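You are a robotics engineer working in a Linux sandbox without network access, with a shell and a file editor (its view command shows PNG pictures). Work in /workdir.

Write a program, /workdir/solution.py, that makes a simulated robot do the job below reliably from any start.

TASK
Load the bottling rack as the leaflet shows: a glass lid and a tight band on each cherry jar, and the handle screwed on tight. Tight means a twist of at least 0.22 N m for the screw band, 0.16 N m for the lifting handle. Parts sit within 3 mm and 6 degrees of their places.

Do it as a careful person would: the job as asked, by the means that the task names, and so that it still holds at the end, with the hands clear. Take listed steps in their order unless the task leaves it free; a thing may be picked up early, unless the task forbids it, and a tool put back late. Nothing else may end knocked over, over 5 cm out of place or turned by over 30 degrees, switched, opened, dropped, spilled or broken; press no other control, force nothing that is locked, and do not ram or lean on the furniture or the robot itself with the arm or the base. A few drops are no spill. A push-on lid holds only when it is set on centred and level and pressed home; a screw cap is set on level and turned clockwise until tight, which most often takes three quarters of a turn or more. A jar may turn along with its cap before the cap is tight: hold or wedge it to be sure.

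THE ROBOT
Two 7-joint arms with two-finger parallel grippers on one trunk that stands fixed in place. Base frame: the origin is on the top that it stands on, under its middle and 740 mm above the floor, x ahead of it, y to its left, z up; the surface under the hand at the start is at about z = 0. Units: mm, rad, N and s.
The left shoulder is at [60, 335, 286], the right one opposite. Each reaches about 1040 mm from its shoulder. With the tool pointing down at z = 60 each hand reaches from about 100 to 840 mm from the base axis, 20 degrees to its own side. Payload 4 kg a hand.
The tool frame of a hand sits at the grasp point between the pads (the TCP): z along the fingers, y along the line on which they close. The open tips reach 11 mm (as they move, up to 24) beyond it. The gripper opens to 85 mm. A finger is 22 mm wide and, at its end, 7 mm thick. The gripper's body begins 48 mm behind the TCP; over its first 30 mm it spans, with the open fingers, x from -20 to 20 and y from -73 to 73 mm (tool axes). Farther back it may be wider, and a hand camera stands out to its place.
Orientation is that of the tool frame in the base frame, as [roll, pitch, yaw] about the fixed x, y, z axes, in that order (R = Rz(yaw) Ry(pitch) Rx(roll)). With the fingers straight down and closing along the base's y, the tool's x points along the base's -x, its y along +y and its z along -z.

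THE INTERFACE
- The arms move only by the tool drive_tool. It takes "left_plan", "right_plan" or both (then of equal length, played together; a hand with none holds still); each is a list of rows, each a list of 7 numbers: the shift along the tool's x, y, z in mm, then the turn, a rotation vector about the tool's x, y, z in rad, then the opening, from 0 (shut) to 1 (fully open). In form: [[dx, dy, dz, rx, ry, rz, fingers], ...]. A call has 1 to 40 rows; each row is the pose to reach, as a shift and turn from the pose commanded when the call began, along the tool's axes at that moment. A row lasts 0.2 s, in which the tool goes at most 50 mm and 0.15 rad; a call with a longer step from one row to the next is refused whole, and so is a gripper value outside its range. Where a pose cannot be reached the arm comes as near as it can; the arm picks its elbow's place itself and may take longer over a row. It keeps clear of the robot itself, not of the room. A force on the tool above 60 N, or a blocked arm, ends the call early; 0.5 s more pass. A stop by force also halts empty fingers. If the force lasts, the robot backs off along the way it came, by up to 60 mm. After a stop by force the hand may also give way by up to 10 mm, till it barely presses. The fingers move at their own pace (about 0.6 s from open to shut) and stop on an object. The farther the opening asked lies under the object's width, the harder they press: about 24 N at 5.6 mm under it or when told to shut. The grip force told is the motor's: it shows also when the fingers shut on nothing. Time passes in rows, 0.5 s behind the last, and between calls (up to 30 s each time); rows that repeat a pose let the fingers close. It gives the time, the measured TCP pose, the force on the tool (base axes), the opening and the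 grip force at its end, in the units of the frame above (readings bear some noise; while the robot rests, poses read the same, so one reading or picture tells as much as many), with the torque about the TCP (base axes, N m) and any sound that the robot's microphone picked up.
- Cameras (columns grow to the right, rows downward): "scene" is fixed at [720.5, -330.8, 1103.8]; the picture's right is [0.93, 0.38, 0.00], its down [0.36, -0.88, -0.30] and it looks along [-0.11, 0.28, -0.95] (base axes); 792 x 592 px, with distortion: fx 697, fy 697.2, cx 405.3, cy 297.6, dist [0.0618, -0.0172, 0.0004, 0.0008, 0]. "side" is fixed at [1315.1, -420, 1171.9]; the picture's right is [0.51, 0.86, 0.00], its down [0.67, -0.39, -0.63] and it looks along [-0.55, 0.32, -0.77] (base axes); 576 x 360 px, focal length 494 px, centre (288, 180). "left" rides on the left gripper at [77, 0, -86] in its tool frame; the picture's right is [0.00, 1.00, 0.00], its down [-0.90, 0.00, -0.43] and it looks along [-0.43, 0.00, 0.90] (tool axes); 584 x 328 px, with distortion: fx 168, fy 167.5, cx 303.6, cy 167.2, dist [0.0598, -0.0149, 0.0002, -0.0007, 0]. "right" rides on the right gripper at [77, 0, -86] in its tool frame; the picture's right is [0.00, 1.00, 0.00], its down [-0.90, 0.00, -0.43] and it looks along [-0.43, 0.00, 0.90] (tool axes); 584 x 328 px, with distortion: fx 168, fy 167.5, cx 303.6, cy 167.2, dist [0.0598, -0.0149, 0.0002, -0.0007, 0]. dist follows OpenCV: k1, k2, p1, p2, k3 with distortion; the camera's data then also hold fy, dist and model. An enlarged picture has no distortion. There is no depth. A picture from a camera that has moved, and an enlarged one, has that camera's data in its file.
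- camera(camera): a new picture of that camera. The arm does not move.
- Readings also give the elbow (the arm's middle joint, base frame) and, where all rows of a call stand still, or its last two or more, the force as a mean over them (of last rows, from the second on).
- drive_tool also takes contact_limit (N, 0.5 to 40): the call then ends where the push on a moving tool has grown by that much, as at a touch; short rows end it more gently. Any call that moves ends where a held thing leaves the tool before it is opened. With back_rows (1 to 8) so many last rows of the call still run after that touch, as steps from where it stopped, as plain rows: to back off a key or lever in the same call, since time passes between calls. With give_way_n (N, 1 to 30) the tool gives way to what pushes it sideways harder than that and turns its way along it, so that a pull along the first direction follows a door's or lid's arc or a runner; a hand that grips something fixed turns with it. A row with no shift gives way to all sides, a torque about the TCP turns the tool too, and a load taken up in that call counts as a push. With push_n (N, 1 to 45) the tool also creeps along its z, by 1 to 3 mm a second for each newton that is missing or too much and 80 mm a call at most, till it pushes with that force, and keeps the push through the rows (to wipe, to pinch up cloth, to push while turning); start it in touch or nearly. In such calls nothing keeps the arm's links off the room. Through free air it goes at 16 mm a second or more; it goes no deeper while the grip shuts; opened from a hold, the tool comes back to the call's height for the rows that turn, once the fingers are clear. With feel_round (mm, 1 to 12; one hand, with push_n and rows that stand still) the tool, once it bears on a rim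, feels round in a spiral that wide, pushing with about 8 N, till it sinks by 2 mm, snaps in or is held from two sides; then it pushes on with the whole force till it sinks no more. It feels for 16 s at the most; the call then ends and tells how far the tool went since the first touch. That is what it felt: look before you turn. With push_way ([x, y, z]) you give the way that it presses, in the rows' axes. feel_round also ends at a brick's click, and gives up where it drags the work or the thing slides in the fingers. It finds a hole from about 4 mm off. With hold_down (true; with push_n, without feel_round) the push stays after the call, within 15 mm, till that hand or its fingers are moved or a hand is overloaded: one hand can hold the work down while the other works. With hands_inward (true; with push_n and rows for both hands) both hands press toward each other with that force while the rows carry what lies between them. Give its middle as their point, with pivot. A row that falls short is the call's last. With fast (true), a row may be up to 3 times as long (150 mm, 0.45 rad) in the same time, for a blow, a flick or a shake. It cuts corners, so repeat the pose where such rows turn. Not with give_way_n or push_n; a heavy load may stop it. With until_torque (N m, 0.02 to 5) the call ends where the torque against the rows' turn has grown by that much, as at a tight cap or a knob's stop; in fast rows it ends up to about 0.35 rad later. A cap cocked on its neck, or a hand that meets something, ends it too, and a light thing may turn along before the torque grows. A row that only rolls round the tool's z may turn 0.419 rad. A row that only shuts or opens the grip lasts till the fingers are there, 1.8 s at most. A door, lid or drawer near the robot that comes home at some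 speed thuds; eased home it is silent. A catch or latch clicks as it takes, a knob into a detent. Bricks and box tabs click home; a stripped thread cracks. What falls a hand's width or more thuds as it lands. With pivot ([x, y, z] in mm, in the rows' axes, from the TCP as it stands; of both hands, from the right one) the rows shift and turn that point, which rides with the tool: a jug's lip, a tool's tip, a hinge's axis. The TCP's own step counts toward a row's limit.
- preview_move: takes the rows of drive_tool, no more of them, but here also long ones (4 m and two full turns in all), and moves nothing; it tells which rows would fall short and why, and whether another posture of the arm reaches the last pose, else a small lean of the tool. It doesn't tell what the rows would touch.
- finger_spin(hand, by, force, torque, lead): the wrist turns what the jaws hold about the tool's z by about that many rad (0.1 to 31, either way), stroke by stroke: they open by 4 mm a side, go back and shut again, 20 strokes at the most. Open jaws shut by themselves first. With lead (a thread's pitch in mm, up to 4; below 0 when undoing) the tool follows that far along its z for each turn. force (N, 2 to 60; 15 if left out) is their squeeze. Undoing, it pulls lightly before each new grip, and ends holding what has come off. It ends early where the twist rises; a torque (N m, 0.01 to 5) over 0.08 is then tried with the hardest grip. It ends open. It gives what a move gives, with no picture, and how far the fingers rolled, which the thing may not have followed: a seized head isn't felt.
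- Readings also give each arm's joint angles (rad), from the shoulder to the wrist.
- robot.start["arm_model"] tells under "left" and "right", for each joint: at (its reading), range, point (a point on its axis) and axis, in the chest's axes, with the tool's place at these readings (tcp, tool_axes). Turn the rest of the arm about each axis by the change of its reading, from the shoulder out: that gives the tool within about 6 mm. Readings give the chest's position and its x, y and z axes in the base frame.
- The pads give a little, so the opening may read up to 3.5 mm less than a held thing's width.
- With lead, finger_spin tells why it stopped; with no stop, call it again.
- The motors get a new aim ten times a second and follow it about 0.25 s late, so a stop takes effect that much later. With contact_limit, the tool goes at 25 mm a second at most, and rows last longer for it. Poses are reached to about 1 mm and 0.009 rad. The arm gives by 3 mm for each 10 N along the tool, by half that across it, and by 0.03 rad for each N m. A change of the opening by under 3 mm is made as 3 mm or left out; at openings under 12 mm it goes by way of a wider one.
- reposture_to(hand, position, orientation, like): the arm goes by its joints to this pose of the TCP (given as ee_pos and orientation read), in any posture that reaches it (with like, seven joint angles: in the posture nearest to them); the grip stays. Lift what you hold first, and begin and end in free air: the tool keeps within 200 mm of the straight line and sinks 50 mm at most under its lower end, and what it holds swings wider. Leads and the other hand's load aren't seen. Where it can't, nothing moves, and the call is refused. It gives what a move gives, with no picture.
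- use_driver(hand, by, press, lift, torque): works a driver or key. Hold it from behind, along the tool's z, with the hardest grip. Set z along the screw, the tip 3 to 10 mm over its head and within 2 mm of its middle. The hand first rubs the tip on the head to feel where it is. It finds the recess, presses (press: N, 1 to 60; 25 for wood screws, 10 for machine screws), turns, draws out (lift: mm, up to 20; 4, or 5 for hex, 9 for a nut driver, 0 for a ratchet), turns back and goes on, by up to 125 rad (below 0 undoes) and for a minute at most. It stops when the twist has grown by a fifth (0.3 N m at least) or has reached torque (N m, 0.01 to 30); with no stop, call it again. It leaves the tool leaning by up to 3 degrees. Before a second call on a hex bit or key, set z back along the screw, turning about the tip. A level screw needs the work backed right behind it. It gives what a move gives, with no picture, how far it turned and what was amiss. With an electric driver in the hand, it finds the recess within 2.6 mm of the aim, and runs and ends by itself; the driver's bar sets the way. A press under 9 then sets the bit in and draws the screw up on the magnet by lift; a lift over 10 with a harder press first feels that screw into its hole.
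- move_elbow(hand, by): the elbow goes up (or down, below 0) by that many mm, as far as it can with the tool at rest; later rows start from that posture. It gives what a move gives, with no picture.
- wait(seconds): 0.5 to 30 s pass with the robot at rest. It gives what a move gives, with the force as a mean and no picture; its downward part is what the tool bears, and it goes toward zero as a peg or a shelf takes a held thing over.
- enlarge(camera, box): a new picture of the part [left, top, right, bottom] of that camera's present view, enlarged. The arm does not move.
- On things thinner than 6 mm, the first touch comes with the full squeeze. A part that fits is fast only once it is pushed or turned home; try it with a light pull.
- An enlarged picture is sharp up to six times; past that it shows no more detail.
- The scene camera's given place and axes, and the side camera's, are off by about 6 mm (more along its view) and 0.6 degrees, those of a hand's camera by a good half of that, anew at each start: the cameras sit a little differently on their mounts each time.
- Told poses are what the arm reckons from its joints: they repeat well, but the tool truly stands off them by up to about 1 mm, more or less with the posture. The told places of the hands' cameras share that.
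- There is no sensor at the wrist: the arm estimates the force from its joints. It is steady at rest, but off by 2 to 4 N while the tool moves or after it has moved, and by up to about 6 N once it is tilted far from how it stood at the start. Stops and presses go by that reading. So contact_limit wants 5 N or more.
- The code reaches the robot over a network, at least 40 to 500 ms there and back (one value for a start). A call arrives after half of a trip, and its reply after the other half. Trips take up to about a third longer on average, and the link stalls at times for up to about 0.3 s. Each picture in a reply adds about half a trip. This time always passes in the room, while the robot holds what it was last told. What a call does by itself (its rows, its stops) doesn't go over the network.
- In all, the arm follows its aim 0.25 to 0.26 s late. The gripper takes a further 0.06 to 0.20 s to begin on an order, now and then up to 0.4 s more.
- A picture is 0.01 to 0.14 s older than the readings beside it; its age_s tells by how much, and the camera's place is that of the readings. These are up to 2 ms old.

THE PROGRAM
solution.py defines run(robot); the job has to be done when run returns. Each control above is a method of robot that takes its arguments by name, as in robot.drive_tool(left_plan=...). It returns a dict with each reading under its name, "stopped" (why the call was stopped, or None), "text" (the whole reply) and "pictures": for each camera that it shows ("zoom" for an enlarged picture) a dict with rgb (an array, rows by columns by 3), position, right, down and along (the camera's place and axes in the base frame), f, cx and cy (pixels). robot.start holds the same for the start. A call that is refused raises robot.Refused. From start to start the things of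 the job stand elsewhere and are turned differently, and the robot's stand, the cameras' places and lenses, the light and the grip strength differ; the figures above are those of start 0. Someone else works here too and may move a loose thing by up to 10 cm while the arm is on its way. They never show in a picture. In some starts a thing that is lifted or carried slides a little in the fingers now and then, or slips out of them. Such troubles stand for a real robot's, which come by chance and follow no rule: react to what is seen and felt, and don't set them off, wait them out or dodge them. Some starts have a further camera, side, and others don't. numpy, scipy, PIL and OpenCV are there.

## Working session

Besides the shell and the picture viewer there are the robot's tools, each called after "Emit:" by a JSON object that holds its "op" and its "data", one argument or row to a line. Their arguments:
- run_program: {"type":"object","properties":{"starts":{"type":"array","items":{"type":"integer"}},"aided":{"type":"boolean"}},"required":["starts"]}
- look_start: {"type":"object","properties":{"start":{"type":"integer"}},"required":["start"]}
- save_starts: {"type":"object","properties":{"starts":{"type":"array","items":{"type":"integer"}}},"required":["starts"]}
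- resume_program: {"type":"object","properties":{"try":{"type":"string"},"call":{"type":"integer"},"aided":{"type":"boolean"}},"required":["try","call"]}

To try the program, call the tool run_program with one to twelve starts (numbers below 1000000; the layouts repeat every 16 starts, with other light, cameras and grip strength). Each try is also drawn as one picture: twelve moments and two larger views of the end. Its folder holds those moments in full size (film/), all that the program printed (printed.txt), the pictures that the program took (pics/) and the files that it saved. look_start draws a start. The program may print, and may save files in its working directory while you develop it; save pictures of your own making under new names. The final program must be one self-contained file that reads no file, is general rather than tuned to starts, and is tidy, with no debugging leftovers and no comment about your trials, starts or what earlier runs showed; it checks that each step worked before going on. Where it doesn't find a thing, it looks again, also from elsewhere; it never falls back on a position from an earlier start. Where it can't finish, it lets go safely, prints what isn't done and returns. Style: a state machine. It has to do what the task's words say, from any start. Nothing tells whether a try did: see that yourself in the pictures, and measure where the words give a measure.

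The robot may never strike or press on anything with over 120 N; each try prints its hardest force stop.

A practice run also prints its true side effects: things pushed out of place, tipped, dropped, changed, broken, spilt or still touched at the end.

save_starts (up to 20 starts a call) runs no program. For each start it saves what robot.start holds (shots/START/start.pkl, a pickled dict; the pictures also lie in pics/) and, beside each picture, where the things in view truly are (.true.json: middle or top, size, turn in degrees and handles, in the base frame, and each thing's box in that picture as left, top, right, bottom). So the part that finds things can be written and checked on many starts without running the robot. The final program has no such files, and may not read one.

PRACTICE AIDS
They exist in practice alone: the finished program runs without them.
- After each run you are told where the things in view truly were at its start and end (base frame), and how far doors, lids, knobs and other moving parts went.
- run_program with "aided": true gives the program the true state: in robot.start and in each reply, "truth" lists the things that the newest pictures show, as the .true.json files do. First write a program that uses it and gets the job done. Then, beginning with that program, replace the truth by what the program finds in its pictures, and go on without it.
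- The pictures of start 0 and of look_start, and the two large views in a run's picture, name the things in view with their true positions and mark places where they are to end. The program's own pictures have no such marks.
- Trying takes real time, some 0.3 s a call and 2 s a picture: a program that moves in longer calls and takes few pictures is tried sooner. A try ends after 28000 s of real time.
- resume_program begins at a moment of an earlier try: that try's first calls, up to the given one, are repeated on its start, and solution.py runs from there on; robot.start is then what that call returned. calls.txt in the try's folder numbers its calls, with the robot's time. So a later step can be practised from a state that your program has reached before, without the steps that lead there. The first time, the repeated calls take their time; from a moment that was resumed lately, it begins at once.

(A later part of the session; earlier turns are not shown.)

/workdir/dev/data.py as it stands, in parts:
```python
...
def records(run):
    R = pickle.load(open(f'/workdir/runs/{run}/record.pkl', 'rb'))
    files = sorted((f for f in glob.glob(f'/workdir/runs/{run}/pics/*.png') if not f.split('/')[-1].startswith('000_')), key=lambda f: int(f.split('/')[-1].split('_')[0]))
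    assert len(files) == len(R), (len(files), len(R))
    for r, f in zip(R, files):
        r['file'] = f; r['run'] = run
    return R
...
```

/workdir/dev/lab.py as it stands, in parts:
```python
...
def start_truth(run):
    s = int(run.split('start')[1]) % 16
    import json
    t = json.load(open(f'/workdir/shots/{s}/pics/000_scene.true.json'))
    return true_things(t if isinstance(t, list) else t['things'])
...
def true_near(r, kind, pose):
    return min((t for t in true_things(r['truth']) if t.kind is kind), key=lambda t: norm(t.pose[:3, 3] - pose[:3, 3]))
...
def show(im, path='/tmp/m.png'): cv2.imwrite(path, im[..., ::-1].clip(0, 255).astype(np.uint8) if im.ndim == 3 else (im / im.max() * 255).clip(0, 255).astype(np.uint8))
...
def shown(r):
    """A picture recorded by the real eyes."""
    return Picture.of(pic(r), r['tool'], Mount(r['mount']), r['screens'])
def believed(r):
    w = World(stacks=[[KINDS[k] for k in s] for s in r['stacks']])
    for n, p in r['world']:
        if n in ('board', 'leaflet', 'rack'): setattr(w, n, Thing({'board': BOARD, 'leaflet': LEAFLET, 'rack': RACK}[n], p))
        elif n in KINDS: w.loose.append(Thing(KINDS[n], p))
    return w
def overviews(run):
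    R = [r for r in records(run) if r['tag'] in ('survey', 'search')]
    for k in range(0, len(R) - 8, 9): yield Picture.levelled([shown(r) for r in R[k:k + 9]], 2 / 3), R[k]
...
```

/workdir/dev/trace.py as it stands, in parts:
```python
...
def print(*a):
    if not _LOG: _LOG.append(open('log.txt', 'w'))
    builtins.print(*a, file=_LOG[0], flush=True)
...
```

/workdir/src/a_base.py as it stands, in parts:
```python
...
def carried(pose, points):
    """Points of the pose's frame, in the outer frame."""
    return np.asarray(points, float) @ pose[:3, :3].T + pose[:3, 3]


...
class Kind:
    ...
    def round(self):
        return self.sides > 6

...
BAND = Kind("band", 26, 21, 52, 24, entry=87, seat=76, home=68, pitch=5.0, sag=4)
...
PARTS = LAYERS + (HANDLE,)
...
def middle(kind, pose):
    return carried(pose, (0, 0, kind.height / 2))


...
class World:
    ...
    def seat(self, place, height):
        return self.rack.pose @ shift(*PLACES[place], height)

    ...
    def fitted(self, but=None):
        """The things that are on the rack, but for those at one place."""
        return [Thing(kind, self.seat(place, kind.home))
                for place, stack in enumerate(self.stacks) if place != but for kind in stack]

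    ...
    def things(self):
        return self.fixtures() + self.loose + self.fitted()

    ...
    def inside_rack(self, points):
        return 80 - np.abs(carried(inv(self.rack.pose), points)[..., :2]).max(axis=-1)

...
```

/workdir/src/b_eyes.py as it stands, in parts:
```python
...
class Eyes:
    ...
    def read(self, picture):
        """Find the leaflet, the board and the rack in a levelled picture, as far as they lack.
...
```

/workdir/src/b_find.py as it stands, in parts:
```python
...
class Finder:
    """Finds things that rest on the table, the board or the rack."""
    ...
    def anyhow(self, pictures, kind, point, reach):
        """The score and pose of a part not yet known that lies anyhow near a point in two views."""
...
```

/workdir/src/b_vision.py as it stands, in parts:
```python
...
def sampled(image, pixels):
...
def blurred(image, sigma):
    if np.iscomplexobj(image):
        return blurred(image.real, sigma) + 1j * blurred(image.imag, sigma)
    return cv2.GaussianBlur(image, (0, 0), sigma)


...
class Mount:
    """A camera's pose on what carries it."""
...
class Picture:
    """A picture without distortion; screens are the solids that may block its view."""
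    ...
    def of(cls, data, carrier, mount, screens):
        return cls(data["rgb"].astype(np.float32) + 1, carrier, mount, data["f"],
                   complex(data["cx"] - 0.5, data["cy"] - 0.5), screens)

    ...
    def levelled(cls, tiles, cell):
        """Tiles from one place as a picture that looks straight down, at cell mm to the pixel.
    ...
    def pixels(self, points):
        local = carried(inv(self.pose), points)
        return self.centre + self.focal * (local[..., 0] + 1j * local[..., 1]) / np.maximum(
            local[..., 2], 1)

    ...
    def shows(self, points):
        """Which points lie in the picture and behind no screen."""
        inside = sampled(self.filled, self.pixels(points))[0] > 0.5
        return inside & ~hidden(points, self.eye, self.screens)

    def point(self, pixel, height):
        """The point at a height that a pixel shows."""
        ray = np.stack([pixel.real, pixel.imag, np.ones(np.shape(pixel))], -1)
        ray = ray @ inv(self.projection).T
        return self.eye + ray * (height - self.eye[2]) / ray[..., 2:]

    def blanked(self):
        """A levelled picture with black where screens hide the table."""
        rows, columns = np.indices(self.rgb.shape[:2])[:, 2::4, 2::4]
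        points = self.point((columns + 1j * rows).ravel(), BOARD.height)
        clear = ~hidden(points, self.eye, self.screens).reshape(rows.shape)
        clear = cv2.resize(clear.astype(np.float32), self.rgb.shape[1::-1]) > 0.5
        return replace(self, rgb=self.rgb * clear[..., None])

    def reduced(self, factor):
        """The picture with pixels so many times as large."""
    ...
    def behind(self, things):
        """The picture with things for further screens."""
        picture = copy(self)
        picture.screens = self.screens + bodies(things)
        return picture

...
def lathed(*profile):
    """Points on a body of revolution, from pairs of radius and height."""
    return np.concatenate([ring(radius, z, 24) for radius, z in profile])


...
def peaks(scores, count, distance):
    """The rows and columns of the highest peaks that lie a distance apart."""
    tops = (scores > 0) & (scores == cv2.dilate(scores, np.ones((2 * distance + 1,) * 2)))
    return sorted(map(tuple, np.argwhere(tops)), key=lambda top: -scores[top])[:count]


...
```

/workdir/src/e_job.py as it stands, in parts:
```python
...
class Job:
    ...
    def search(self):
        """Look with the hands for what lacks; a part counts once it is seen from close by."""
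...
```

View /tmp/m.png

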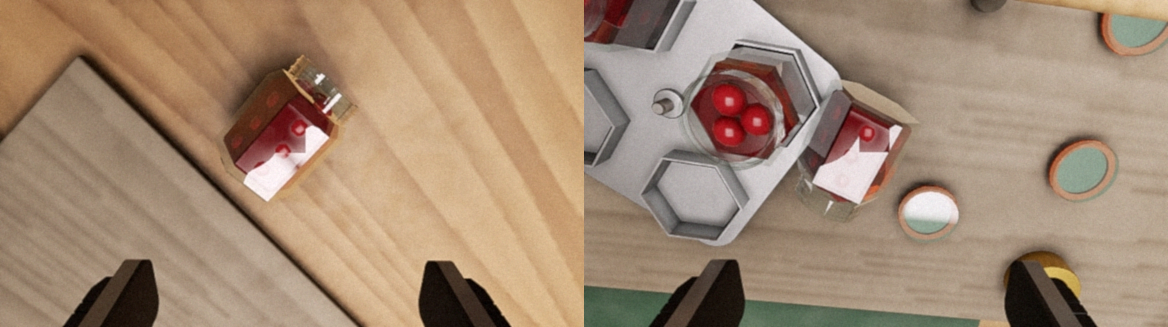

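```bash
cd /workdir && cat src/b_vision.py
```

```text
# ------------------------------------------------------------------------------- pictures
#
# Pixels are complex numbers, column + i row. An edge in a picture is a complex number too,
# whose angle is twice the edge's direction and whose size is its strength.

WORKSPACE = np.array([(-150, -750), (1250, 750)])


def sampled(image, pixels):
    if np.iscomplexobj(image):
        pairs = image.view(np.float32).reshape(*image.shape, 2)
        return sampled(pairs, pixels).view(np.complex64)[..., 0]
    places = np.ascontiguousarray(np.atleast_2d(pixels), np.complex64)
    return cv2.remap(image, places.view(np.float32).reshape(*places.shape, 2), None,
                     cv2.INTER_LINEAR, borderMode=cv2.BORDER_CONSTANT)


def blurred(image, sigma):
    if np.iscomplexobj(image):
        return blurred(image.real, sigma) + 1j * blurred(image.imag, sigma)
    return cv2.GaussianBlur(image, (0, 0), sigma)


def edge_field(rgb):
    """The edges of a picture; 1 is about the weakest that stands out from the grain."""
    tone = np.log(blurred(rgb, 0.9) + 25)
    doubled = ((cv2.Scharr(tone, -1, 0, 1) - 1j * cv2.Scharr(tone, -1, 1, 0)) ** 2).sum(axis=2)
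    strength = np.sqrt(np.abs(doubled)) + 1e-6
    grain = np.median(strength[(rgb[..., 0] > 0) | ~rgb.any()])
    return doubled / strength / np.clip(3 * grain, 0.35, 0.9)


def widened(edges, sigma):
    """The edges, thinned to lines of like strength and then spread over some pixels."""
    strength = np.abs(edges)
    rows, columns = np.indices(strength.shape, np.float32)
    here, across = columns + 1j * rows, 1j * np.sqrt(edges / (strength + 1e-6))
    crest = strength >= np.maximum(sampled(strength, here + across),
                                   sampled(strength, here - across))
    lines = edges * crest * strength / (1 + strength ** 2)
    return (blurred(lines, sigma) * sigma * TAU ** 0.5).astype(np.complex64)


def planes(points, margin=0.0):
    """The convex solid of the points, as the planes that bound it."""
    return np.unique(ConvexHull(points).equations.round(4), axis=0) - (0, 0, 0, margin)


def hidden(points, eye, solids):
    """Which points have one of the solids between them and the eye."""
    covered = np.zeros(len(points), bool)
    for solid in solids:
        far, near = points @ solid[:, :3].T + solid[:, 3], solid[:, :3] @ eye + solid[:, 3]
        share = far / np.where(far == near, 1e-9, far - near)
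        enter = np.where(far > 0, np.where(near >= 0, 2, share), 0).max(axis=1)
        covered |= enter < np.where((near > 0) & (far <= 0), share, 1).min(axis=1)
    return covered


@dataclass(eq=False)
class Mount:
    """A camera's pose on what carries it."""
    pose: np.ndarray = field(default_factory=shift)


@dataclass(eq=False)
class Picture:
    """A picture without distortion; screens are the solids that may block its view."""
    rgb: np.ndarray
    carrier: np.ndarray
    mount: Mount
    focal: float
    centre: complex
    screens: list = field(default_factory=list)
    spreads: dict = field(default_factory=dict, init=False)

    @classmethod
    def of(cls, data, carrier, mount, screens):
        return cls(data["rgb"].astype(np.float32) + 1, carrier, mount, data["f"],
                   complex(data["cx"] - 0.5, data["cy"] - 0.5), screens)

    @classmethod
    def levelled(cls, tiles, cell):
        """Tiles from one place as a picture that looks straight down, at cell mm to the pixel.

        What no tile shows is black."""
        eye, (near, right), (far, left) = tiles[0].eye, *WORKSPACE
        size = int((far - near) / cell), int((left - right) / cell)
        whole = cls(np.zeros((*size[::-1], 3), np.float32), shift(*eye) @ FLIP, Mount(),
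                    eye[2] / cell, complex(eye[0] - near, left - eye[1]) / cell, tiles[0].screens)
        total = np.zeros(size[::-1], np.float32)
        for tile in tiles:
            warp = whole.projection @ inv(tile.projection)
            inward = cv2.distanceTransform(tile.filled.astype(np.uint8), cv2.DIST_L1, 3)
            weight = cv2.warpPerspective(np.minimum(inward, 60) * tile.focal ** 3, warp, size)
            whole.rgb += cv2.warpPerspective(tile.rgb, warp, size) * weight[..., None]
            total += weight
        whole.rgb /= np.maximum(total, 1)[..., None]
        return whole

    @property
    def pose(self):
        return self.carrier @ self.mount.pose

    @property
    def eye(self):
        return self.pose[:3, 3]

    @property
    def projection(self):
        """The matrix that takes directions to pixels."""
        return np.array([[self.focal, 0, self.centre.real], [0, self.focal, self.centre.imag],
                         [0, 0, 1]]) @ self.pose[:3, :3].T

    @cached_property
    def filled(self):
        """1 where the picture has content, away from its borders."""
        return cv2.erode((self.rgb[..., 0] > 0).astype(np.float32), np.ones((9, 9)), borderValue=0)

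    @cached_property
    def edges(self):
        return edge_field(self.rgb) * self.filled

    def spread(self, sigma):
        sigma = 1.4 ** max(round(np.log(sigma) / np.log(1.4)), 0)
        if sigma not in self.spreads:
            self.spreads[sigma] = widened(self.edges, sigma)
        return self.spreads[sigma]

    def scale(self, points):
        """Pixels to the mm at points."""
        return self.focal / np.maximum(carried(inv(self.pose), points)[..., 2], 1)

    def pixels(self, points):
        local = carried(inv(self.pose), points)
        return self.centre + self.focal * (local[..., 0] + 1j * local[..., 1]) / np.maximum(
            local[..., 2], 1)

    def lines(self, ends):
        """The pixels and directions of short lines (n, 2, 3)."""
        a, b = self.pixels(ends).T
        return (a + b) / 2, (b - a) / (np.abs(b - a) + 1e-9)

    def shows(self, points):
        """Which points lie in the picture and behind no screen."""
        inside = sampled(self.filled, self.pixels(points))[0] > 0.5
        return inside & ~hidden(points, self.eye, self.screens)

    def point(self, pixel, height):
        """The point at a height that a pixel shows."""
        ray = np.stack([pixel.real, pixel.imag, np.ones(np.shape(pixel))], -1)
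        ray = ray @ inv(self.projection).T
        return self.eye + ray * (height - self.eye[2]) / ray[..., 2:]

    def blanked(self):
        """A levelled picture with black where screens hide the table."""
        rows, columns = np.indices(self.rgb.shape[:2])[:, 2::4, 2::4]
        points = self.point((columns + 1j * rows).ravel(), BOARD.height)
        clear = ~hidden(points, self.eye, self.screens).reshape(rows.shape)
        clear = cv2.resize(clear.astype(np.float32), self.rgb.shape[1::-1]) > 0.5
        return replace(self, rgb=self.rgb * clear[..., None])

    def reduced(self, factor):
        """The picture with pixels so many times as large."""
        rows, columns = np.array(self.rgb.shape[:2]) // factor
        rgb, filled = (cv2.resize(image[:rows * factor, :columns * factor], (columns, rows),
                                  interpolation=cv2.INTER_AREA)
                       for image in (self.rgb, self.filled))
        return replace(self, rgb=rgb * (filled[..., None] > 0.5), focal=self.focal / factor,
                       centre=(self.centre + 0.5 + 0.5j) / factor - 0.5 - 0.5j)

    def round_about(self, point, radius):
        """The part of the picture round a point."""
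        pixel, half = self.pixels(point), radius * self.scale(point)
        rows, columns = self.rgb.shape[:2]
        left = int(np.clip(pixel.real - half, 0, columns - 16))
        top = int(np.clip(pixel.imag - half, 0, rows - 16))
        part = self.rgb[top:max(int(pixel.imag + half), top + 16),
                        left:max(int(pixel.real + half), left + 16)]
        return replace(self, rgb=part, centre=self.centre - complex(left, top))

    def behind(self, things):
        """The picture with things for further screens."""
        picture = copy(self)
        picture.screens = self.screens + bodies(things)
        return picture

    def nearest_edges(self, pixels, ways, reach):
        """For lines: how far to the side the likeliest edge runs, and how clear that is."""
        offsets = np.arange(-int(2 * reach) - 2, int(2 * reach) + 3)
        cuts = sampled(self.edges, pixels[:, None] + 1j * ways[:, None] * offsets)
        cuts = cuts * np.conj(ways[:, None]) ** 2
        cuts = np.maximum(cuts.real - np.abs(cuts.imag), 0)
        before, middle, after = cuts[:, :-2], cuts[:, 1:-1], cuts[:, 2:]
        crest = (middle > before) & (middle >= after)
        bend = 2 * middle - before - after + 1e-9
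        places = offsets[1:-1] + crest * (after - before) / (2 * bend)
        clearness = crest * middle ** 2 / (1 + middle ** 2) * np.exp(-0.5 * (places / reach) ** 2)
        best = np.arange(len(pixels)), clearness.argmax(axis=1)
        return places[best], clearness[best]


# ------------------------------------------------------------------------------- looks of things
#
# An edge of a thing is a closed row of vertices in its frame; the eye is given in that frame.
# For fitting, edges are cut into lines: an array (n, 2, 3) of the ends of 1 mm dashes.

def dashes(vertices, spacing):
    sides = np.roll(vertices, -1, axis=0) - vertices
    lengths = norm(sides, axis=1) + 1e-9
    run = np.cumsum(lengths)
    count = int(run[-1] / spacing) + 1
    places = (np.arange(count) + 0.5) * run[-1] / count
    k = np.searchsorted(run, places)
    ways = sides[k] / lengths[k, None]
    middles = vertices[k] + ways * (places - run[k] + lengths[k])[:, None]
    return np.stack([middles - ways / 2, middles + ways / 2], axis=1)


def circle(radius, z):
    return ring(radius, z, 60)


def hexagon(flats, z):
    return ring(flats / 3 ** 0.5, z, 6)


def rectangle(half, z, radius=0.01):
    rim = ring(radius, z, 40, TAU / 80)
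    return rim + np.sign(rim) * (half[0] - radius, half[1] - radius, 0)


def lathed(*profile):
    """Points on a body of revolution, from pairs of radius and height."""
    return np.concatenate([ring(radius, z, 24) for radius, z in profile])


def contour(points, eye):
    """The outline of the convex body of the points."""
    rays = points - eye
    axes = np.linalg.svd(rays.mean(axis=0)[None])[2]
    flat = (rays @ axes[1:].T / (rays @ axes[:1].T)).astype(np.float32)
    return points[cv2.convexHull(flat, returnPoints=False)[:, 0]]


def facing(lines, eye, sense=1):
    """The part of an anticlockwise edge whose outer (or inner) wall faces the eye."""
    way, toward = lines[:, 1] - lines[:, 0], eye - lines[:, 0]
    return lines[sense * (toward[:, 0] * way[:, 1] - toward[:, 1] * way[:, 0]) > 0]


CHERRY = 7.3 * lathed(*[(np.cos(angle), np.sin(angle)) for angle in np.arange(-1.2, 1.6, 0.3)])
CHERRIES = ring(8.65, 56, 3)
GLASS = np.r_[hexagon(50, 0), hexagon(50, 51.7)]
SYRUP = np.r_[hexagon(44.2, 6.3), hexagon(44.2, 50), hexagon(36.5, 56.7)]
SYRUP_SOLID = planes(SYRUP, -0.3)
SKIRT = np.r_[circle(25.6, 0), circle(25.6, 21)]
CROSSING = shift(z=111)     # where the handle's stem meets its bar
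BAR = carried(CROSSING @ turn(y=np.pi / 2), lathed(
    (6.5, -34), (8.3, -33.2), (9, -31.5), (9, 31.5), (8.3, 33.2), (6.5, 34)))
STEM = lathed((4, 20), (4, 104))
SOCKET = lathed((8.3, 0), (8.3, 16))
PLATE = rectangle((80, 80), 7, 18.5)
PAGE = np.array([(side * LEAFLET_HALF[0], -LEAFLET_HALF[1], 0) + up * LEAFLET_SLOPE
                 for side, up in ((-1, 0), (1, 0), (1, 1), (-1, 1))])
STAND = np.r_[PAGE, corners(*np.outer(LEAFLET_HALF, (-1, 1)), (0,))]


@lru_cache(None)
def body(kind):
    """The convex solids of a thing that hide what lies behind them."""
    shapes = {JAR: [GLASS, lathed((21, 50), (21, 72))], LID: [lathed((21, 7), (21, 14))],
              BAND: [SKIRT[::3]], HANDLE: [BAR[::2], STEM[::3], SOCKET[::2]], LEAFLET: [STAND],
              RACK: [np.r_[hexagon(56, 8), hexagon(56, 22)] + (*pocket, 0) for pocket in POCKETS]}
    return [planes(shape, -0.3) for shape in shapes.get(kind, [])]


def bodies(things):
    return [solid @ inv(thing.pose) for thing in things for solid in body(thing.kind)]


def glass_lines(eye, cut):
    return [cut(circle(21.5, 72)), cut(circle(17.5, 71)), facing(cut(circle(21.8, 59.3)), eye),
            facing(cut(hexagon(50, 51.7)), eye), facing(cut(hexagon(44.2, 50)), eye),
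            cut(contour(GLASS, eye)), cut(contour(SYRUP, eye))]


def jar_lines(eye, cut):
    cherries = np.concatenate([cut(contour(CHERRY + centre, eye)) for centre in CHERRIES])
    if eye[2] - 56 > 0.8 * norm(eye[:2]):
        return glass_lines(eye, cut) + [cherries]
    foot, shoulder, top = SYRUP.reshape(3, 6, 3)
    faces = np.concatenate([cut(np.array([foot[k - 1], foot[k], shoulder[k], shoulder[k - 1]]))
                            for k in range(6)] + [cut(top), cherries])
    return [faces[~hidden(faces[:, 0], eye, [SYRUP_SOLID])], cut(contour(SYRUP, eye)),
            cut(contour(GLASS, eye)), cut(circle(21.5, 72))]


def lid_lines(eye, cut):
    if eye[2] < 0:
        return [cut(circle(21.4, 7)), facing(cut(circle(21.2, 13)), eye),
                facing(cut(circle(16.7, 6)), eye), facing(cut(circle(16.5, 0.7)), eye, -1)]
    return [cut(circle(21.25, 14)), cut(circle(16.45, 8.3)), cut(circle(21.5, 9.4)),
            facing(cut(circle(21.5, 7.5)), eye)]


def band_lines(eye, cut):
    if eye[2] > 0:
        return [cut(contour(SKIRT, eye)), cut(circle(16.7, 21)), facing(cut(circle(25.6, 21)), eye)]
    hole = cut(circle(16.7, 19.8))
    through = hole[:, 0] + (eye - hole[:, 0]) * 19.8 / (19.8 - eye[2])
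    return [cut(contour(SKIRT, eye)), cut(circle(23, 0)), facing(cut(circle(25.6, 0)), eye),
            hole[norm(through, axis=1) < 23]]


def handle_lines(eye, cut):
    edges = [cut(contour(points, eye)) for points in (BAR, STEM, SOCKET)]
    edges.append(facing(cut(circle(8.6, 14)), eye))
    return [lines[~hidden(lines[:, 0], eye, body(HANDLE))] for lines in edges]


def rack_lines(eye, cut):
    walls, hollows = [cut(PLATE), cut(circle(9.5, 11))], []
    for pocket in POCKETS:
        there = eye - (*pocket, 0)
        walls += [facing(cut(hexagon(57.1, z)), there) + (*pocket, 0) for z in (7, 22.6)]
        hollows += [cut(hexagon(54.2, 22.6)) + (*pocket, 0),
                    facing(cut(hexagon(51.6, 7)), there, -1) + (*pocket, 0)]
    walls = np.concatenate(walls)
    return [walls[~hidden(walls[:, 0], eye, body(RACK))], *hollows]


LINES = {JAR: jar_lines, LID: lid_lines, BAND: band_lines, HANDLE: handle_lines, RACK: rack_lines,
         BOARD: lambda eye, cut: [cut(rectangle(BOARD_HALF, BOARD.height))],
         LEAFLET: lambda eye, cut: [cut(PAGE)]}
SPACING = {JAR: 2.4, LID: 1.7, BAND: 1.6, HANDLE: 1.4, RACK: 3.5, BOARD: 8, LEAFLET: 6}


def lines_of(thing, eye, spacing):
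    """The lines that an eye sees of a thing and its load, all in the thing's frame.

    Jars that belong to a load may be turned by a sixth, so their cherries are left out."""
    parts = [Thing(thing.kind, shift()), *(thing.load or ())]
    found = []
    for part in parts:
        drawing = glass_lines if part.kind is JAR and thing.load is not None else LINES[part.kind]
        edges = drawing(carried(inv(part.pose), eye), lambda edge: dashes(edge, spacing))
        lines = carried(part.pose, np.concatenate(edges))
        others = bodies(other for other in parts if other is not part)
        found.append(lines[~hidden(lines[:, 0], eye, others)])
    return np.concatenate(found)


# ------------------------------------------------------------------------------- fitting

def sectors(pixels, count):
    """The indices of the pixels, in so many groups by their bearing from their middle."""
    return np.array_split(np.argsort(np.angle((pixels - pixels.mean()) * np.exp(0.3j))), count)


class Sighting:
    """The lines of a thing that a picture should show, in the thing's frame.

    Lines that lie within the blur (in pixels) of each other share their weight."""

    def __init__(self, picture, thing, blur=1.0, sparse=1.0):
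        self.picture, self.thing = picture, thing
        eye, spacing = carried(inv(thing.pose), picture.eye), SPACING[thing.kind] * sparse
        lines = lines_of(thing, eye, spacing)
        self.lines = lines[picture.shows(carried(thing.pose, lines[:, 0]))]
        pixels, ways = (values.astype(np.complex64) for values in picture.lines(self.ends))
        gaps = (pixels - pixels[:, None]) * np.conj(ways[:, None])
        stride = np.float32(spacing * picture.scale(self.ends[:, :1]))
        overlap = (np.maximum(1 - np.abs(gaps.real) / stride, 0)
                   * np.maximum(1 - np.abs(gaps.imag) / np.float32(3 * blur), 0)
                   * np.maximum((ways ** 2 * np.conj(ways[:, None]) ** 2).real, 0))
        self.weights = sparse / np.maximum(overlap.sum(axis=1), 1)

    @property
    def ends(self):
        return carried(self.thing.pose, self.lines)

    def misfit(self, reach):
        """For each line: how far off its edge runs, how clear that is, and how the offset
        changes with a shift of the line."""
        picture, ends = self.picture, self.ends
        pixels, ways = picture.lines(ends)
        offsets, clearness = picture.nearest_edges(pixels, ways, reach)
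        normals, rays = 1j * ways, (pixels - picture.centre) / picture.focal
        slopes = np.c_[normals.real, normals.imag, -(normals * np.conj(rays)).real]
        return offsets, clearness, slopes @ picture.pose[:3, :3].T * picture.scale(ends[:, :1])

    def evidence(self, clearness):
        """About 1 where a whole thing stands out clearly."""
        return clearness @ self.weights / np.sqrt(200 * max(self.weights.sum(), 60))

    def match(self):
        return self.evidence(self.misfit(1.0)[1]) if len(self.lines) else 0.0

    def closure(self):
        """How clear the lines are on their weaker sides; about 0 for a chance likeness."""
        if len(self.lines) < 24:
            return 0.0
        clearness = self.misfit(1.0)[1]
        sides = sectors(self.picture.lines(self.ends)[0], 8)
        return np.mean(sorted(clearness[side].mean() for side in sides)[:3])


@dataclass
class Freedom:
    """How far a fit may shift and turn a thing or a mount, in a frame that rides with it."""
    target: object
    spread: tuple
    frame: np.ndarray = field(default_factory=shift)


def adjust(sightings, freedoms, reach):
    """Move things and cameras till the things' lines lie on edges within so many pixels."""
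    starts = [freedom.target.pose for freedom in freedoms]
    spread = np.concatenate([freedom.spread for freedom in freedoms])
    moved = np.zeros(len(spread))
    for reach in np.r_[np.geomspace(max(reach, 1.5), 1, 8), 1, 1]:
        matrix, pull = np.eye(len(spread)), -moved
        for sighting in (sighting for sighting in sightings if len(sighting.lines)):
            offsets, clearness, slopes = sighting.misfit(reach)
            points = sighting.ends[:, 0]
            columns = []
            for freedom in freedoms:
                own = freedom.target is sighting.thing
                sign = own - (freedom.target is sighting.picture.mount)
                frame = (sighting.thing if own else sighting.picture).pose @ freedom.frame
                columns += [sign * slopes @ frame[:3, :3],
                            sign * np.cross(points - frame[:3, 3], slopes) @ frame[:3, :3]]
            jacobian = np.hstack(columns) * spread
            weights = 0.5 * sighting.weights * clearness / (reach ** 2 + offsets ** 2)
            matrix = matrix + jacobian.T * weights @ jacobian
            pull = pull + jacobian.T * weights @ offsets
        moved = moved + np.linalg.solve(matrix, pull)
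        for freedom, start, move in zip(freedoms, starts, (moved * spread).reshape(-1, 6)):
            freedom.target.pose = (start @ freedom.frame @ shift(*move[:3]) @ turn(*move[3:])
                                   @ inv(freedom.frame))


def fitted(pictures, guess, spread, frame, reach):
    """The match and the pose of a thing, fitted from a guess that is off by up to reach mm."""
    thing = copy(guess)
    for pixels in (reach * pictures[0].scale(thing.pose[:3, 3]), 1.5):
        sightings = [Sighting(picture, thing) for picture in pictures]
        adjust(sightings, [Freedom(thing, spread, frame)], pixels)
    return np.mean([sighting.match() for sighting in sightings]), thing.pose


def slid_over(picture, guess, shifts, blur):
    """The score and the pose of the shift that lays a thing best on the picture's edges."""
    sigma = max(blur * picture.scale(guess.pose[:3, 3]), 1)
    sighting = Sighting(picture, guess, sigma, sparse=2)
    if len(sighting.lines) < 12:
        return 0.0, guess.pose
    ends = sighting.ends
    edges = sampled(picture.spread(sigma), picture.pixels(ends.mean(axis=1) + shifts[:, None]))
    scores = sighting.evidence((edges * np.conj(picture.lines(ends)[1]) ** 2).real)
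    return scores.max(), shift(*shifts[scores.argmax()]) @ guess.pose


def peaks(scores, count, distance):
    """The rows and columns of the highest peaks that lie a distance apart."""
    tops = (scores > 0) & (scores == cv2.dilate(scores, np.ones((2 * distance + 1,) * 2)))
    return sorted(map(tuple, np.argwhere(tops)), key=lambda top: -scores[top])[:count]


def correlation(edges, offsets, ways):
    """For each pixel: how well the edges agree with lines at offsets from it."""
    half = int(np.abs(offsets).max()) + 1
    kernel, cells = np.zeros((2 * half + 1,) * 2, np.complex64), np.rint(offsets) + half * (1 + 1j)
    np.add.at(kernel, (cells.imag.astype(int), cells.real.astype(int)), ways ** 2 / len(ways))
    return sum(cv2.filter2D(part(edges), -1, part(kernel), borderType=cv2.BORDER_CONSTANT)
               for part in (np.real, np.imag))


def likenesses(picture, kind, poses, count, sides=1):
    """Poses where a levelled picture looks most like a thing does from straight above.

    The thing's lines count in so many groups, which should all agree with the picture."""
    edges, maps = picture.spread(1.4), []
    eye = UP * (picture.eye[2] - BOARD.height)
    for pose in poses:
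        lines = carried(pose, lines_of(Thing(kind, pose), carried(inv(pose), eye), 1.5))
        pixels, ways = picture.lines(lines + picture.eye - eye)
        maps.append(sum(
            np.sqrt(np.maximum(correlation(edges, pixels[side] - picture.centre, ways[side]), 0))
            for side in sectors(pixels, sides)))
    height, best = BOARD.height + lines[..., 2].mean(), np.argmax(maps, axis=0)
    return [shift(*picture.point(complex(*top[::-1]), height)[:2]) @ poses[best[top]]
            for top in peaks(np.max(maps, axis=0), count, 6)]


def greyness(rgb):
    """A picture that is bright on the board and dark on the table, the mat and the floor."""
    ratio = rgb[..., 2] / (rgb[..., 1] + 1)
    return np.dstack([255 * np.minimum(ratio, 1) ** 2] * 3)


def redness(rgb):
    """About 1 on cherries and their syrup, 0 on wood, brass and tiles."""
    red, green, blue = np.moveaxis(rgb, -1, 0)
    return np.clip(((red - 2 * green + blue) / (red + 20) - 0.3) / 0.2, 0, 1)


def print_density(rgb):
    """About 1 where dark print stands on pale paper."""
    paper = cv2.morphologyEx(blurred(rgb, 0.7), cv2.MORPH_CLOSE, np.ones((13, 13)))
    pale = np.clip((paper.min(axis=2) / (paper.max(axis=2) + 1) - 0.62) / 0.15, 0, 1)
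    ink = (rgb.sum(axis=2) < 0.7 * paper.sum(axis=2)) & (rgb[..., 0] > 0)
    return pale * np.minimum(blurred(ink * pale, 9) / 0.08, 1)
```

```bash
cd /workdir && cat > /tmp/g23.py <<'EOF'
exec(open('/workdir/dev/plab.py').read())
import glob,re
def gold(picture,pose):
    pts=carried(pose,lathed((23.5,5),(23.5,16))); pts=pts[picture.shows(pts)]
    if len(pts)<4: return np.nan,np.nan
    c=sampled(picture.rgb,picture.pixels(pts))[0]+1
    return np.median(np.log(c[:,1]/c[:,2])),np.median(np.log(c[:,0]/c[:,1]))
out=[];fal=[];wed=[]
for d in sorted(glob.glob('/workdir/runs/02[3456]_start*')):
    run=d.split('/')[-1]
    try: R=records(run); start_truth(run)
    except Exception as e: continue
    for i,r in enumerate(R):
        if r['tag'] in('look','placed') and r.get('kind')=='band' and r['truth'] and i%2:
            try:
                w=believed(r); g=r['guess'] if 'guess' in r else w.seat(r['place'],BAND.home); t=true_near(r,BAND,g)
            except Exception as e: continue
            if norm(middle(BAND,t.pose)-middle(BAND,g))>12: continue
            out.append(gold(shown(r),t.pose))
out=np.array(out); print('true',len(out),np.nanpercentile(out,[0,1,5,50,95,100],axis=0).T)
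for run,i in (('026_start96',167),('026_start96',178),('026_start96',180),('026_start96',191),('026_start96',204),('025_start103',87),('025_start103',256),('026_start105',145),('026_start105',198),('026_start102',89),('025_start103',91),('025_start103',93)):
    R=records(run); w=believed(R[i+1]); P=[shown(R[i]),shown(R[i+1])]; s,q=Finder(w).anyhow(P,BAND,R[i]['centre'],35)
    T=[x for x in R[i+1]['truth'] if 'band' in x['name']]
    print(run,i,round(s,2),middle(BAND,q).round(),'err %.0f'%min([norm(middle(BAND,q)-x['centre']) for x in T]+[999]),np.array([gold(p.behind(w.things()),q) for p in P]).ravel(),flush=True)
EOF
OMP_NUM_THREADS=1 timeout 570 python3 /tmp/g23.py
```

```text
true 441 [[-0.02  0.    0.    0.57  0.91  1.12]
 [-0.05 -0.02  0.    0.12  0.35  0.43]]
026_start96 167 0.61 [367. -31.  44.] err 57 [0.05 0.04  nan  nan]
026_start96 178 0.36 [393. -39.  22.] err 76 [0.01 0.    nan  nan]
026_start96 180 0.65 [389.   1.  20.] err 68 [nan nan nan nan]
026_start96 191 0.58 [388. -37.  35.] err 64 [0.01 0.    nan  nan]
026_start96 204 0.36 [389.  -0.  20.] err 68 [nan nan nan nan]
025_start103 87 0.7 [440.  28.  47.] err 2 [0.98 0.38 1.11 0.41]
025_start103 256 0.6 [441.  28.  47.] err 1 [0.86 0.35 1.04 0.4 ]
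026_start105 145 0.92 [420. -66.  43.] err 1 [0.96 0.36 0.62 0.22]
026_start105 198 0.62 [416. -62.  32.] err 12 [0.94 0.35 0.51 0.13]
026_start102 89 1.11 [430. -48.  24.] err 4 [1.19 0.47 0.95 0.42]
025_start103 91 0.49 [730. 138.  28.] err 82 [0.16 0.11 0.34 0.24]
025_start103 93 0.37 [707. 141.  21.] err 99 [0.35 0.23 0.3  0.19]
```

```bash
cd /workdir && cat > /tmp/g24.py <<'EOF'
exec(open('/workdir/dev/plab.py').read())
run='026_start96'; R=records(run); start_truth(run)
for pano,r in overviews(run):
    if r['t']<880: continue
    c=pano.pixels(np.array([480,-20,30.])); x,y=int(c.real),int(c.imag); im=pano.rgb[y-160:y+160,x-220:x+220]
    break
show(np.hstack([cv2.resize(a,(584,400)) for a in (im,shown(R[167]).rgb,shown(R[168]).rgb)]))
EOF
OMP_NUM_THREADS=1 python3 /tmp/g24.py
```

```text
(no output)
```

View /tmp/m.png

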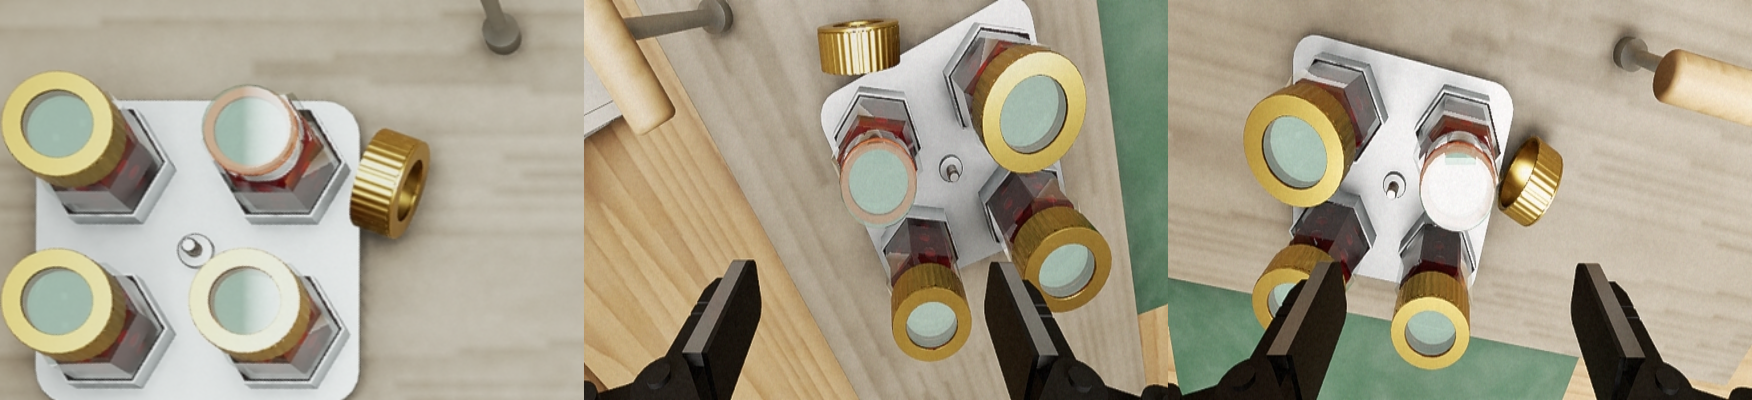

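```bash
cd /workdir && cat > /tmp/g25.py <<'EOF'
exec(open('/workdir/dev/plab.py').read())
import glob,re
def novelties(picture, earlier, count=4):
    small, old = picture.reduced(2).blanked(), earlier.reduced(2)
    now, then = (np.abs(p.edges) ** 2 / (4 + np.abs(p.edges) ** 2) for p in (small, old))
    then = cv2.warpPerspective(then, small.projection @ inv(old.projection), now.shape[::-1])
    new = blurred(np.maximum(now - cv2.dilate(then, np.ones((3, 3))), 0), 9)
    return [(new[t], small.point(complex(*t[::-1]), 25)) for t in peaks(new, count, 20)], new
half=int(sys.argv[1]); ims=[]
for n,d in enumerate(sorted(glob.glob('/workdir/runs/02[3456]_start*'))):
    if n%2!=half: continue
    run=d.split('/')[-1]
    try: R=records(run)
    except Exception: continue
    ks=[int(m[1]) for l in open(d+'/log.txt') if (m:=re.search(r'~ survey #(\d+)',l))]
    if len(ks)<2: continue
    cal=[r for r in R[ks[1]:] if r['cam']=='scene'][0]['mount']
    def pano(k): return Picture.levelled([Picture.of(pic(r),r['tool'],Mount(cal),r['screens']) for r in R[k:k+9]],2/3)
    first=pano(ks[0]); seen=set()
    for k in ks[1:]:
        if k+9>=len(R): continue
        w=believed(R[k+9])
        if not w.lacks_parts or not w.rack: continue
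        known=w.loose+w.fitted()
        T={(x['name'],tuple(x['centre'])):x for r in R[k:k+9] for x in r['truth'] or []}.values()
        un=[x for x in T for kd in PARTS if x['name'].endswith(kd.name) and all(norm(middle(kd,t.pose)-x['centre'])>12 for t in known if t.kind is kd)]
        key=tuple(sorted(tuple(np.round(np.array(x['centre'])/10)) for x in un))
        if key in seen: continue
        seen.add(key)
        p=pano(k); t0=time.time(); N,new=novelties(p.behind(known+([w.leaflet] if w.leaflet else [])),first)
        s=[]
        for x in un:
            ds=[norm((q-x['centre'])[:2]) for _,q in N]; j=int(np.argmin(ds)); s.append('%s t%d z%d rack%.0f -> #%d d%.0f'%(x['name'].split()[-1],x['tilt'],x['centre'][2],w.inside_rack(np.array(x['centre'])),j,ds[j]))
        print(run[:3],run[9:],k,' '.join('%.3f'%v for v,_ in N),'|','; '.join(s),'%.1fs'%(time.time()-t0),flush=True)
EOF
export OMP_NUM_THREADS=1; (timeout 560 python3 /tmp/g25.py 0 > /tmp/a0.txt 2>&1 & timeout 560 python3 /tmp/g25.py 1 > /tmp/a1.txt 2>&1; wait); cat /tmp/a0.txt /tmp/a1.txt | sort | cut -c1-170
```

```text
023 122 38 0.020 0.016 0.014 0.014 | jar t0 z46 rack-201 -> #2 d108 1.2s
023 67 143 0.078 0.021 0.019 0.015 | handle t7 z71 rack-89 -> #0 d5 1.3s
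023 67 167 0.436 0.021 0.019 0.015 | handle t95 z23 rack-56 -> #0 d55 1.4s
023 67 193 0.439 0.430 0.020 0.019 | handle t90 z19 rack-30 -> #1 d34 1.3s
023 69 85 0.522 0.104 0.054 0.036 | band t0 z21 rack-181 -> #0 d26 1.4s
023 71 22 0.268 0.003 0.003 0.003 | jar t0 z36 rack-169 -> #0 d36 1.2s
023 71 60 0.018 0.015 0.014 0.012 | lid t0 z17 rack-54 -> #2 d252 1.2s
023 75 56 0.384 0.056 0.021 0.019 | lid t0 z17 rack-67 -> #0 d21 1.3s
023 78 91 0.477 0.049 0.029 0.027 | band t0 z11 rack-356 -> #0 d18 1.5s
024 80 24 0.673 0.007 0.007 0.006 | jar t0 z46 rack-49 -> #0 d7 1.4s
024 85 33 0.087 0.058 0.012 0.009 | jar t0 z46 rack-60 -> #1 d24 1.3s
024 85 53 0.052 0.043 0.013 0.013 | jar t0 z46 rack-141 -> #1 d27 1.2s
024 92 116 0.147 0.041 0.038 0.028 | band t0 z21 rack-164 -> #0 d26 1.3s
024 92 31 0.073 0.025 0.017 0.009 | jar t0 z46 rack-222 -> #0 d37 1.3s
024 92 79 0.261 0.040 0.037 0.027 | lid t0 z17 rack-126 -> #0 d19 1.3s
025 100 128 0.060 0.048 0.018 0.017 | handle t0 z70 rack-70 -> #1 d112 1.2s
025 100 66 0.390 0.058 0.046 0.017 | lid t0 z17 rack-229 -> #0 d19 1.4s
025 102 129 0.193 0.031 0.025 0.021 | handle t0 z84 rack79 -> #0 d16 1.2s
025 102 186 0.452 0.263 0.226 0.222 | handle t0 z84 rack79 -> #0 d8 1.2s
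025 102 278 0.417 0.227 0.214 0.212 | handle t0 z84 rack80 -> #0 d7 1.4s
025 102 340 0.396 0.241 0.236 0.207 | handle t0 z84 rack79 -> #0 d9 1.3s
025 102 402 0.511 0.394 0.384 0.356 | jar t0 z53 rack-20 -> #0 d84; lid t0 z90 rack-101 -> #1 d13; jar t0 z53 rack-105 -> #0 d14; lid t0 z90 rack-15 -> #1 d85; jar t0 z53
025 103 76 0.359 0.065 0.041 0.023 | band t83 z48 rack55 -> #0 d5 1.3s
025 105 157 0.334 0.171 0.040 0.038 | handle t0 z82 rack80 -> #0 d12 1.3s
025 105 22 0.016 0.007 0.004 0.003 | jar t0 z46 rack-220 -> #1 d89 1.6s
025 105 286 0.382 0.218 0.216 0.212 | handle t0 z83 rack80 -> #0 d9 1.3s
025 105 74 0.041 0.040 0.027 0.017 | lid t0 z17 rack-166 -> #0 d129 1.3s
025 107 108 0.534 0.076 0.031 0.027 | band t0 z21 rack-119 -> #0 d10 1.6s
025 107 154 0.237 0.079 0.042 0.030 | handle t0 z87 rack79 -> #0 d16 1.2s
025 107 28 0.673 0.020 0.020 0.009 | jar t90 z35 rack-44 -> #0 d19 1.2s
025 107 80 0.308 0.076 0.042 0.018 | lid t0 z17 rack-119 -> #0 d24 1.3s
025 109 169 0.281 0.055 0.039 0.034 | lid t42 z32 rack55 -> #0 d10 1.5s
025 109 24 0.641 0.031 0.013 0.010 | jar t0 z46 rack-93 -> #0 d12 1.4s
025 109 66 0.256 0.032 0.024 0.020 | lid t0 z17 rack-50 -> #0 d18 1.3s
025 109 89 0.163 0.058 0.040 0.032 | lid t0 z96 rack34 -> #0 d21 1.4s
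025 111 147 0.459 0.353 0.246 0.167 | band t0 z21 rack-41 -> #0 d25 1.3s
025 111 167 0.355 0.171 0.128 0.125 | handle t0 z70 rack-175 -> #1 d173 1.3s
025 111 29 0.562 0.521 0.477 0.338 | jar t90 z58 rack27 -> #0 d21 1.2s
025 96 100 0.547 0.190 0.014 0.013 | band t0 z21 rack-131 -> #0 d20 1.4s
025 96 118 0.387 0.338 0.191 0.027 | handle t80 z36 rack-2 -> #1 d17 1.1s
025 97 117 0.582 0.581 0.058 0.032 | band t0 z21 rack-75 -> #1 d9 1.4s
025 97 15 0.004 0.003 0.003 0.003 | jar t0 z46 rack-109 -> #0 d34 1.3s
025 97 153 0.460 0.059 0.034 0.027 | handle t0 z70 rack-40 -> #0 d4 1.2s
025 97 76 0.057 0.031 0.018 0.016 | lid t0 z17 rack-177 -> #1 d76 1.5s
025 97 94 0.488 0.058 0.031 0.025 | band t0 z21 rack-100 -> #0 d19 1.6s
025 99 141 0.470 0.033 0.031 0.029 | band t0 z21 rack-93 -> #0 d18 1.8s
025 99 182 0.516 0.033 0.032 0.028 | handle t74 z35 rack-26 -> #0 d44 1.4s
025 99 35 0.582 0.020 0.007 0.006 | lid t37 z15 rack-123 -> #0 d160; jar t31 z62 rack31 -> #0 d5 1.3s
025 99 86 0.397 0.021 0.020 0.018 | lid t36 z15 rack-123 -> #0 d208; lid t0 z17 rack-37 -> #0 d23 1.4s
026 102 47 0.132 0.116 0.017 0.014 | lid t0 z17 rack-85 -> #0 d17 1.5s
026 102 80 0.379 0.030 0.022 0.018 | band t180 z28 rack75 -> #0 d20 1.3s
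026 103 127 0.304 0.069 0.043 0.035 | handle t0 z77 rack17 -> #0 d4 1.5s
026 103 26 0.650 0.012 0.011 0.010 | jar t0 z53 rack37 -> #0 d2 1.3s
026 105 107 0.405 0.041 0.027 0.016 | lid t0 z17 rack-36 -> #0 d19 1.3s
026 105 136 0.360 0.165 0.036 0.035 | band t90 z43 rack59 -> #0 d13 1.3s
026 105 15 0.044 0.004 0.003 0.003 | jar t0 z46 rack-107 -> #0 d22 1.7s
026 105 75 0.125 0.027 0.016 0.009 | jar t0 z46 rack-212 -> #0 d20 1.6s
026 109 139 0.452 0.055 0.040 0.034 | band t0 z21 rack-269 -> #0 d21 1.3s
026 109 48 0.673 0.032 0.014 0.014 | jar t0 z53 rack36 -> #0 d1 1.3s
026 109 73 0.257 0.256 0.032 0.029 | lid t0 z17 rack-30 -> #1 d17 1.2s
026 96 14 0.517 0.003 0.003 0.003 | jar t0 z46 rack-38 -> #0 d15 1.4s
026 96 158 0.559 0.191 0.027 0.013 | band t90 z36 rack-18 -> #0 d10 1.4s
026 96 81 0.286 0.197 0.013 0.013 | lid t180 z17 rack-63 -> #0 d23 1.4s
026 99 101 0.568 0.563 0.530 0.023 | lid t37 z15 rack-123 -> #2 d141; jar t0 z53 rack36 -> #1 d1; jar t90 z35 rack-22 -> #0 d25 1.3s
026 99 119 0.382 0.147 0.021 0.008 | jar t90 z25 rack-223 -> #0 d24 1.5s
026 99 137 0.569 0.532 0.388 0.021 | jar t90 z25 rack-223 -> #2 d23; lid t37 z15 rack-123 -> #1 d141; jar t90 z35 rack-22 -> #0 d26 1.2s
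026 99 35 0.437 0.375 0.021 0.007 | lid t37 z15 rack-123 -> #1 d162; jar t65 z56 rack43 -> #1 d17 1.4s
```

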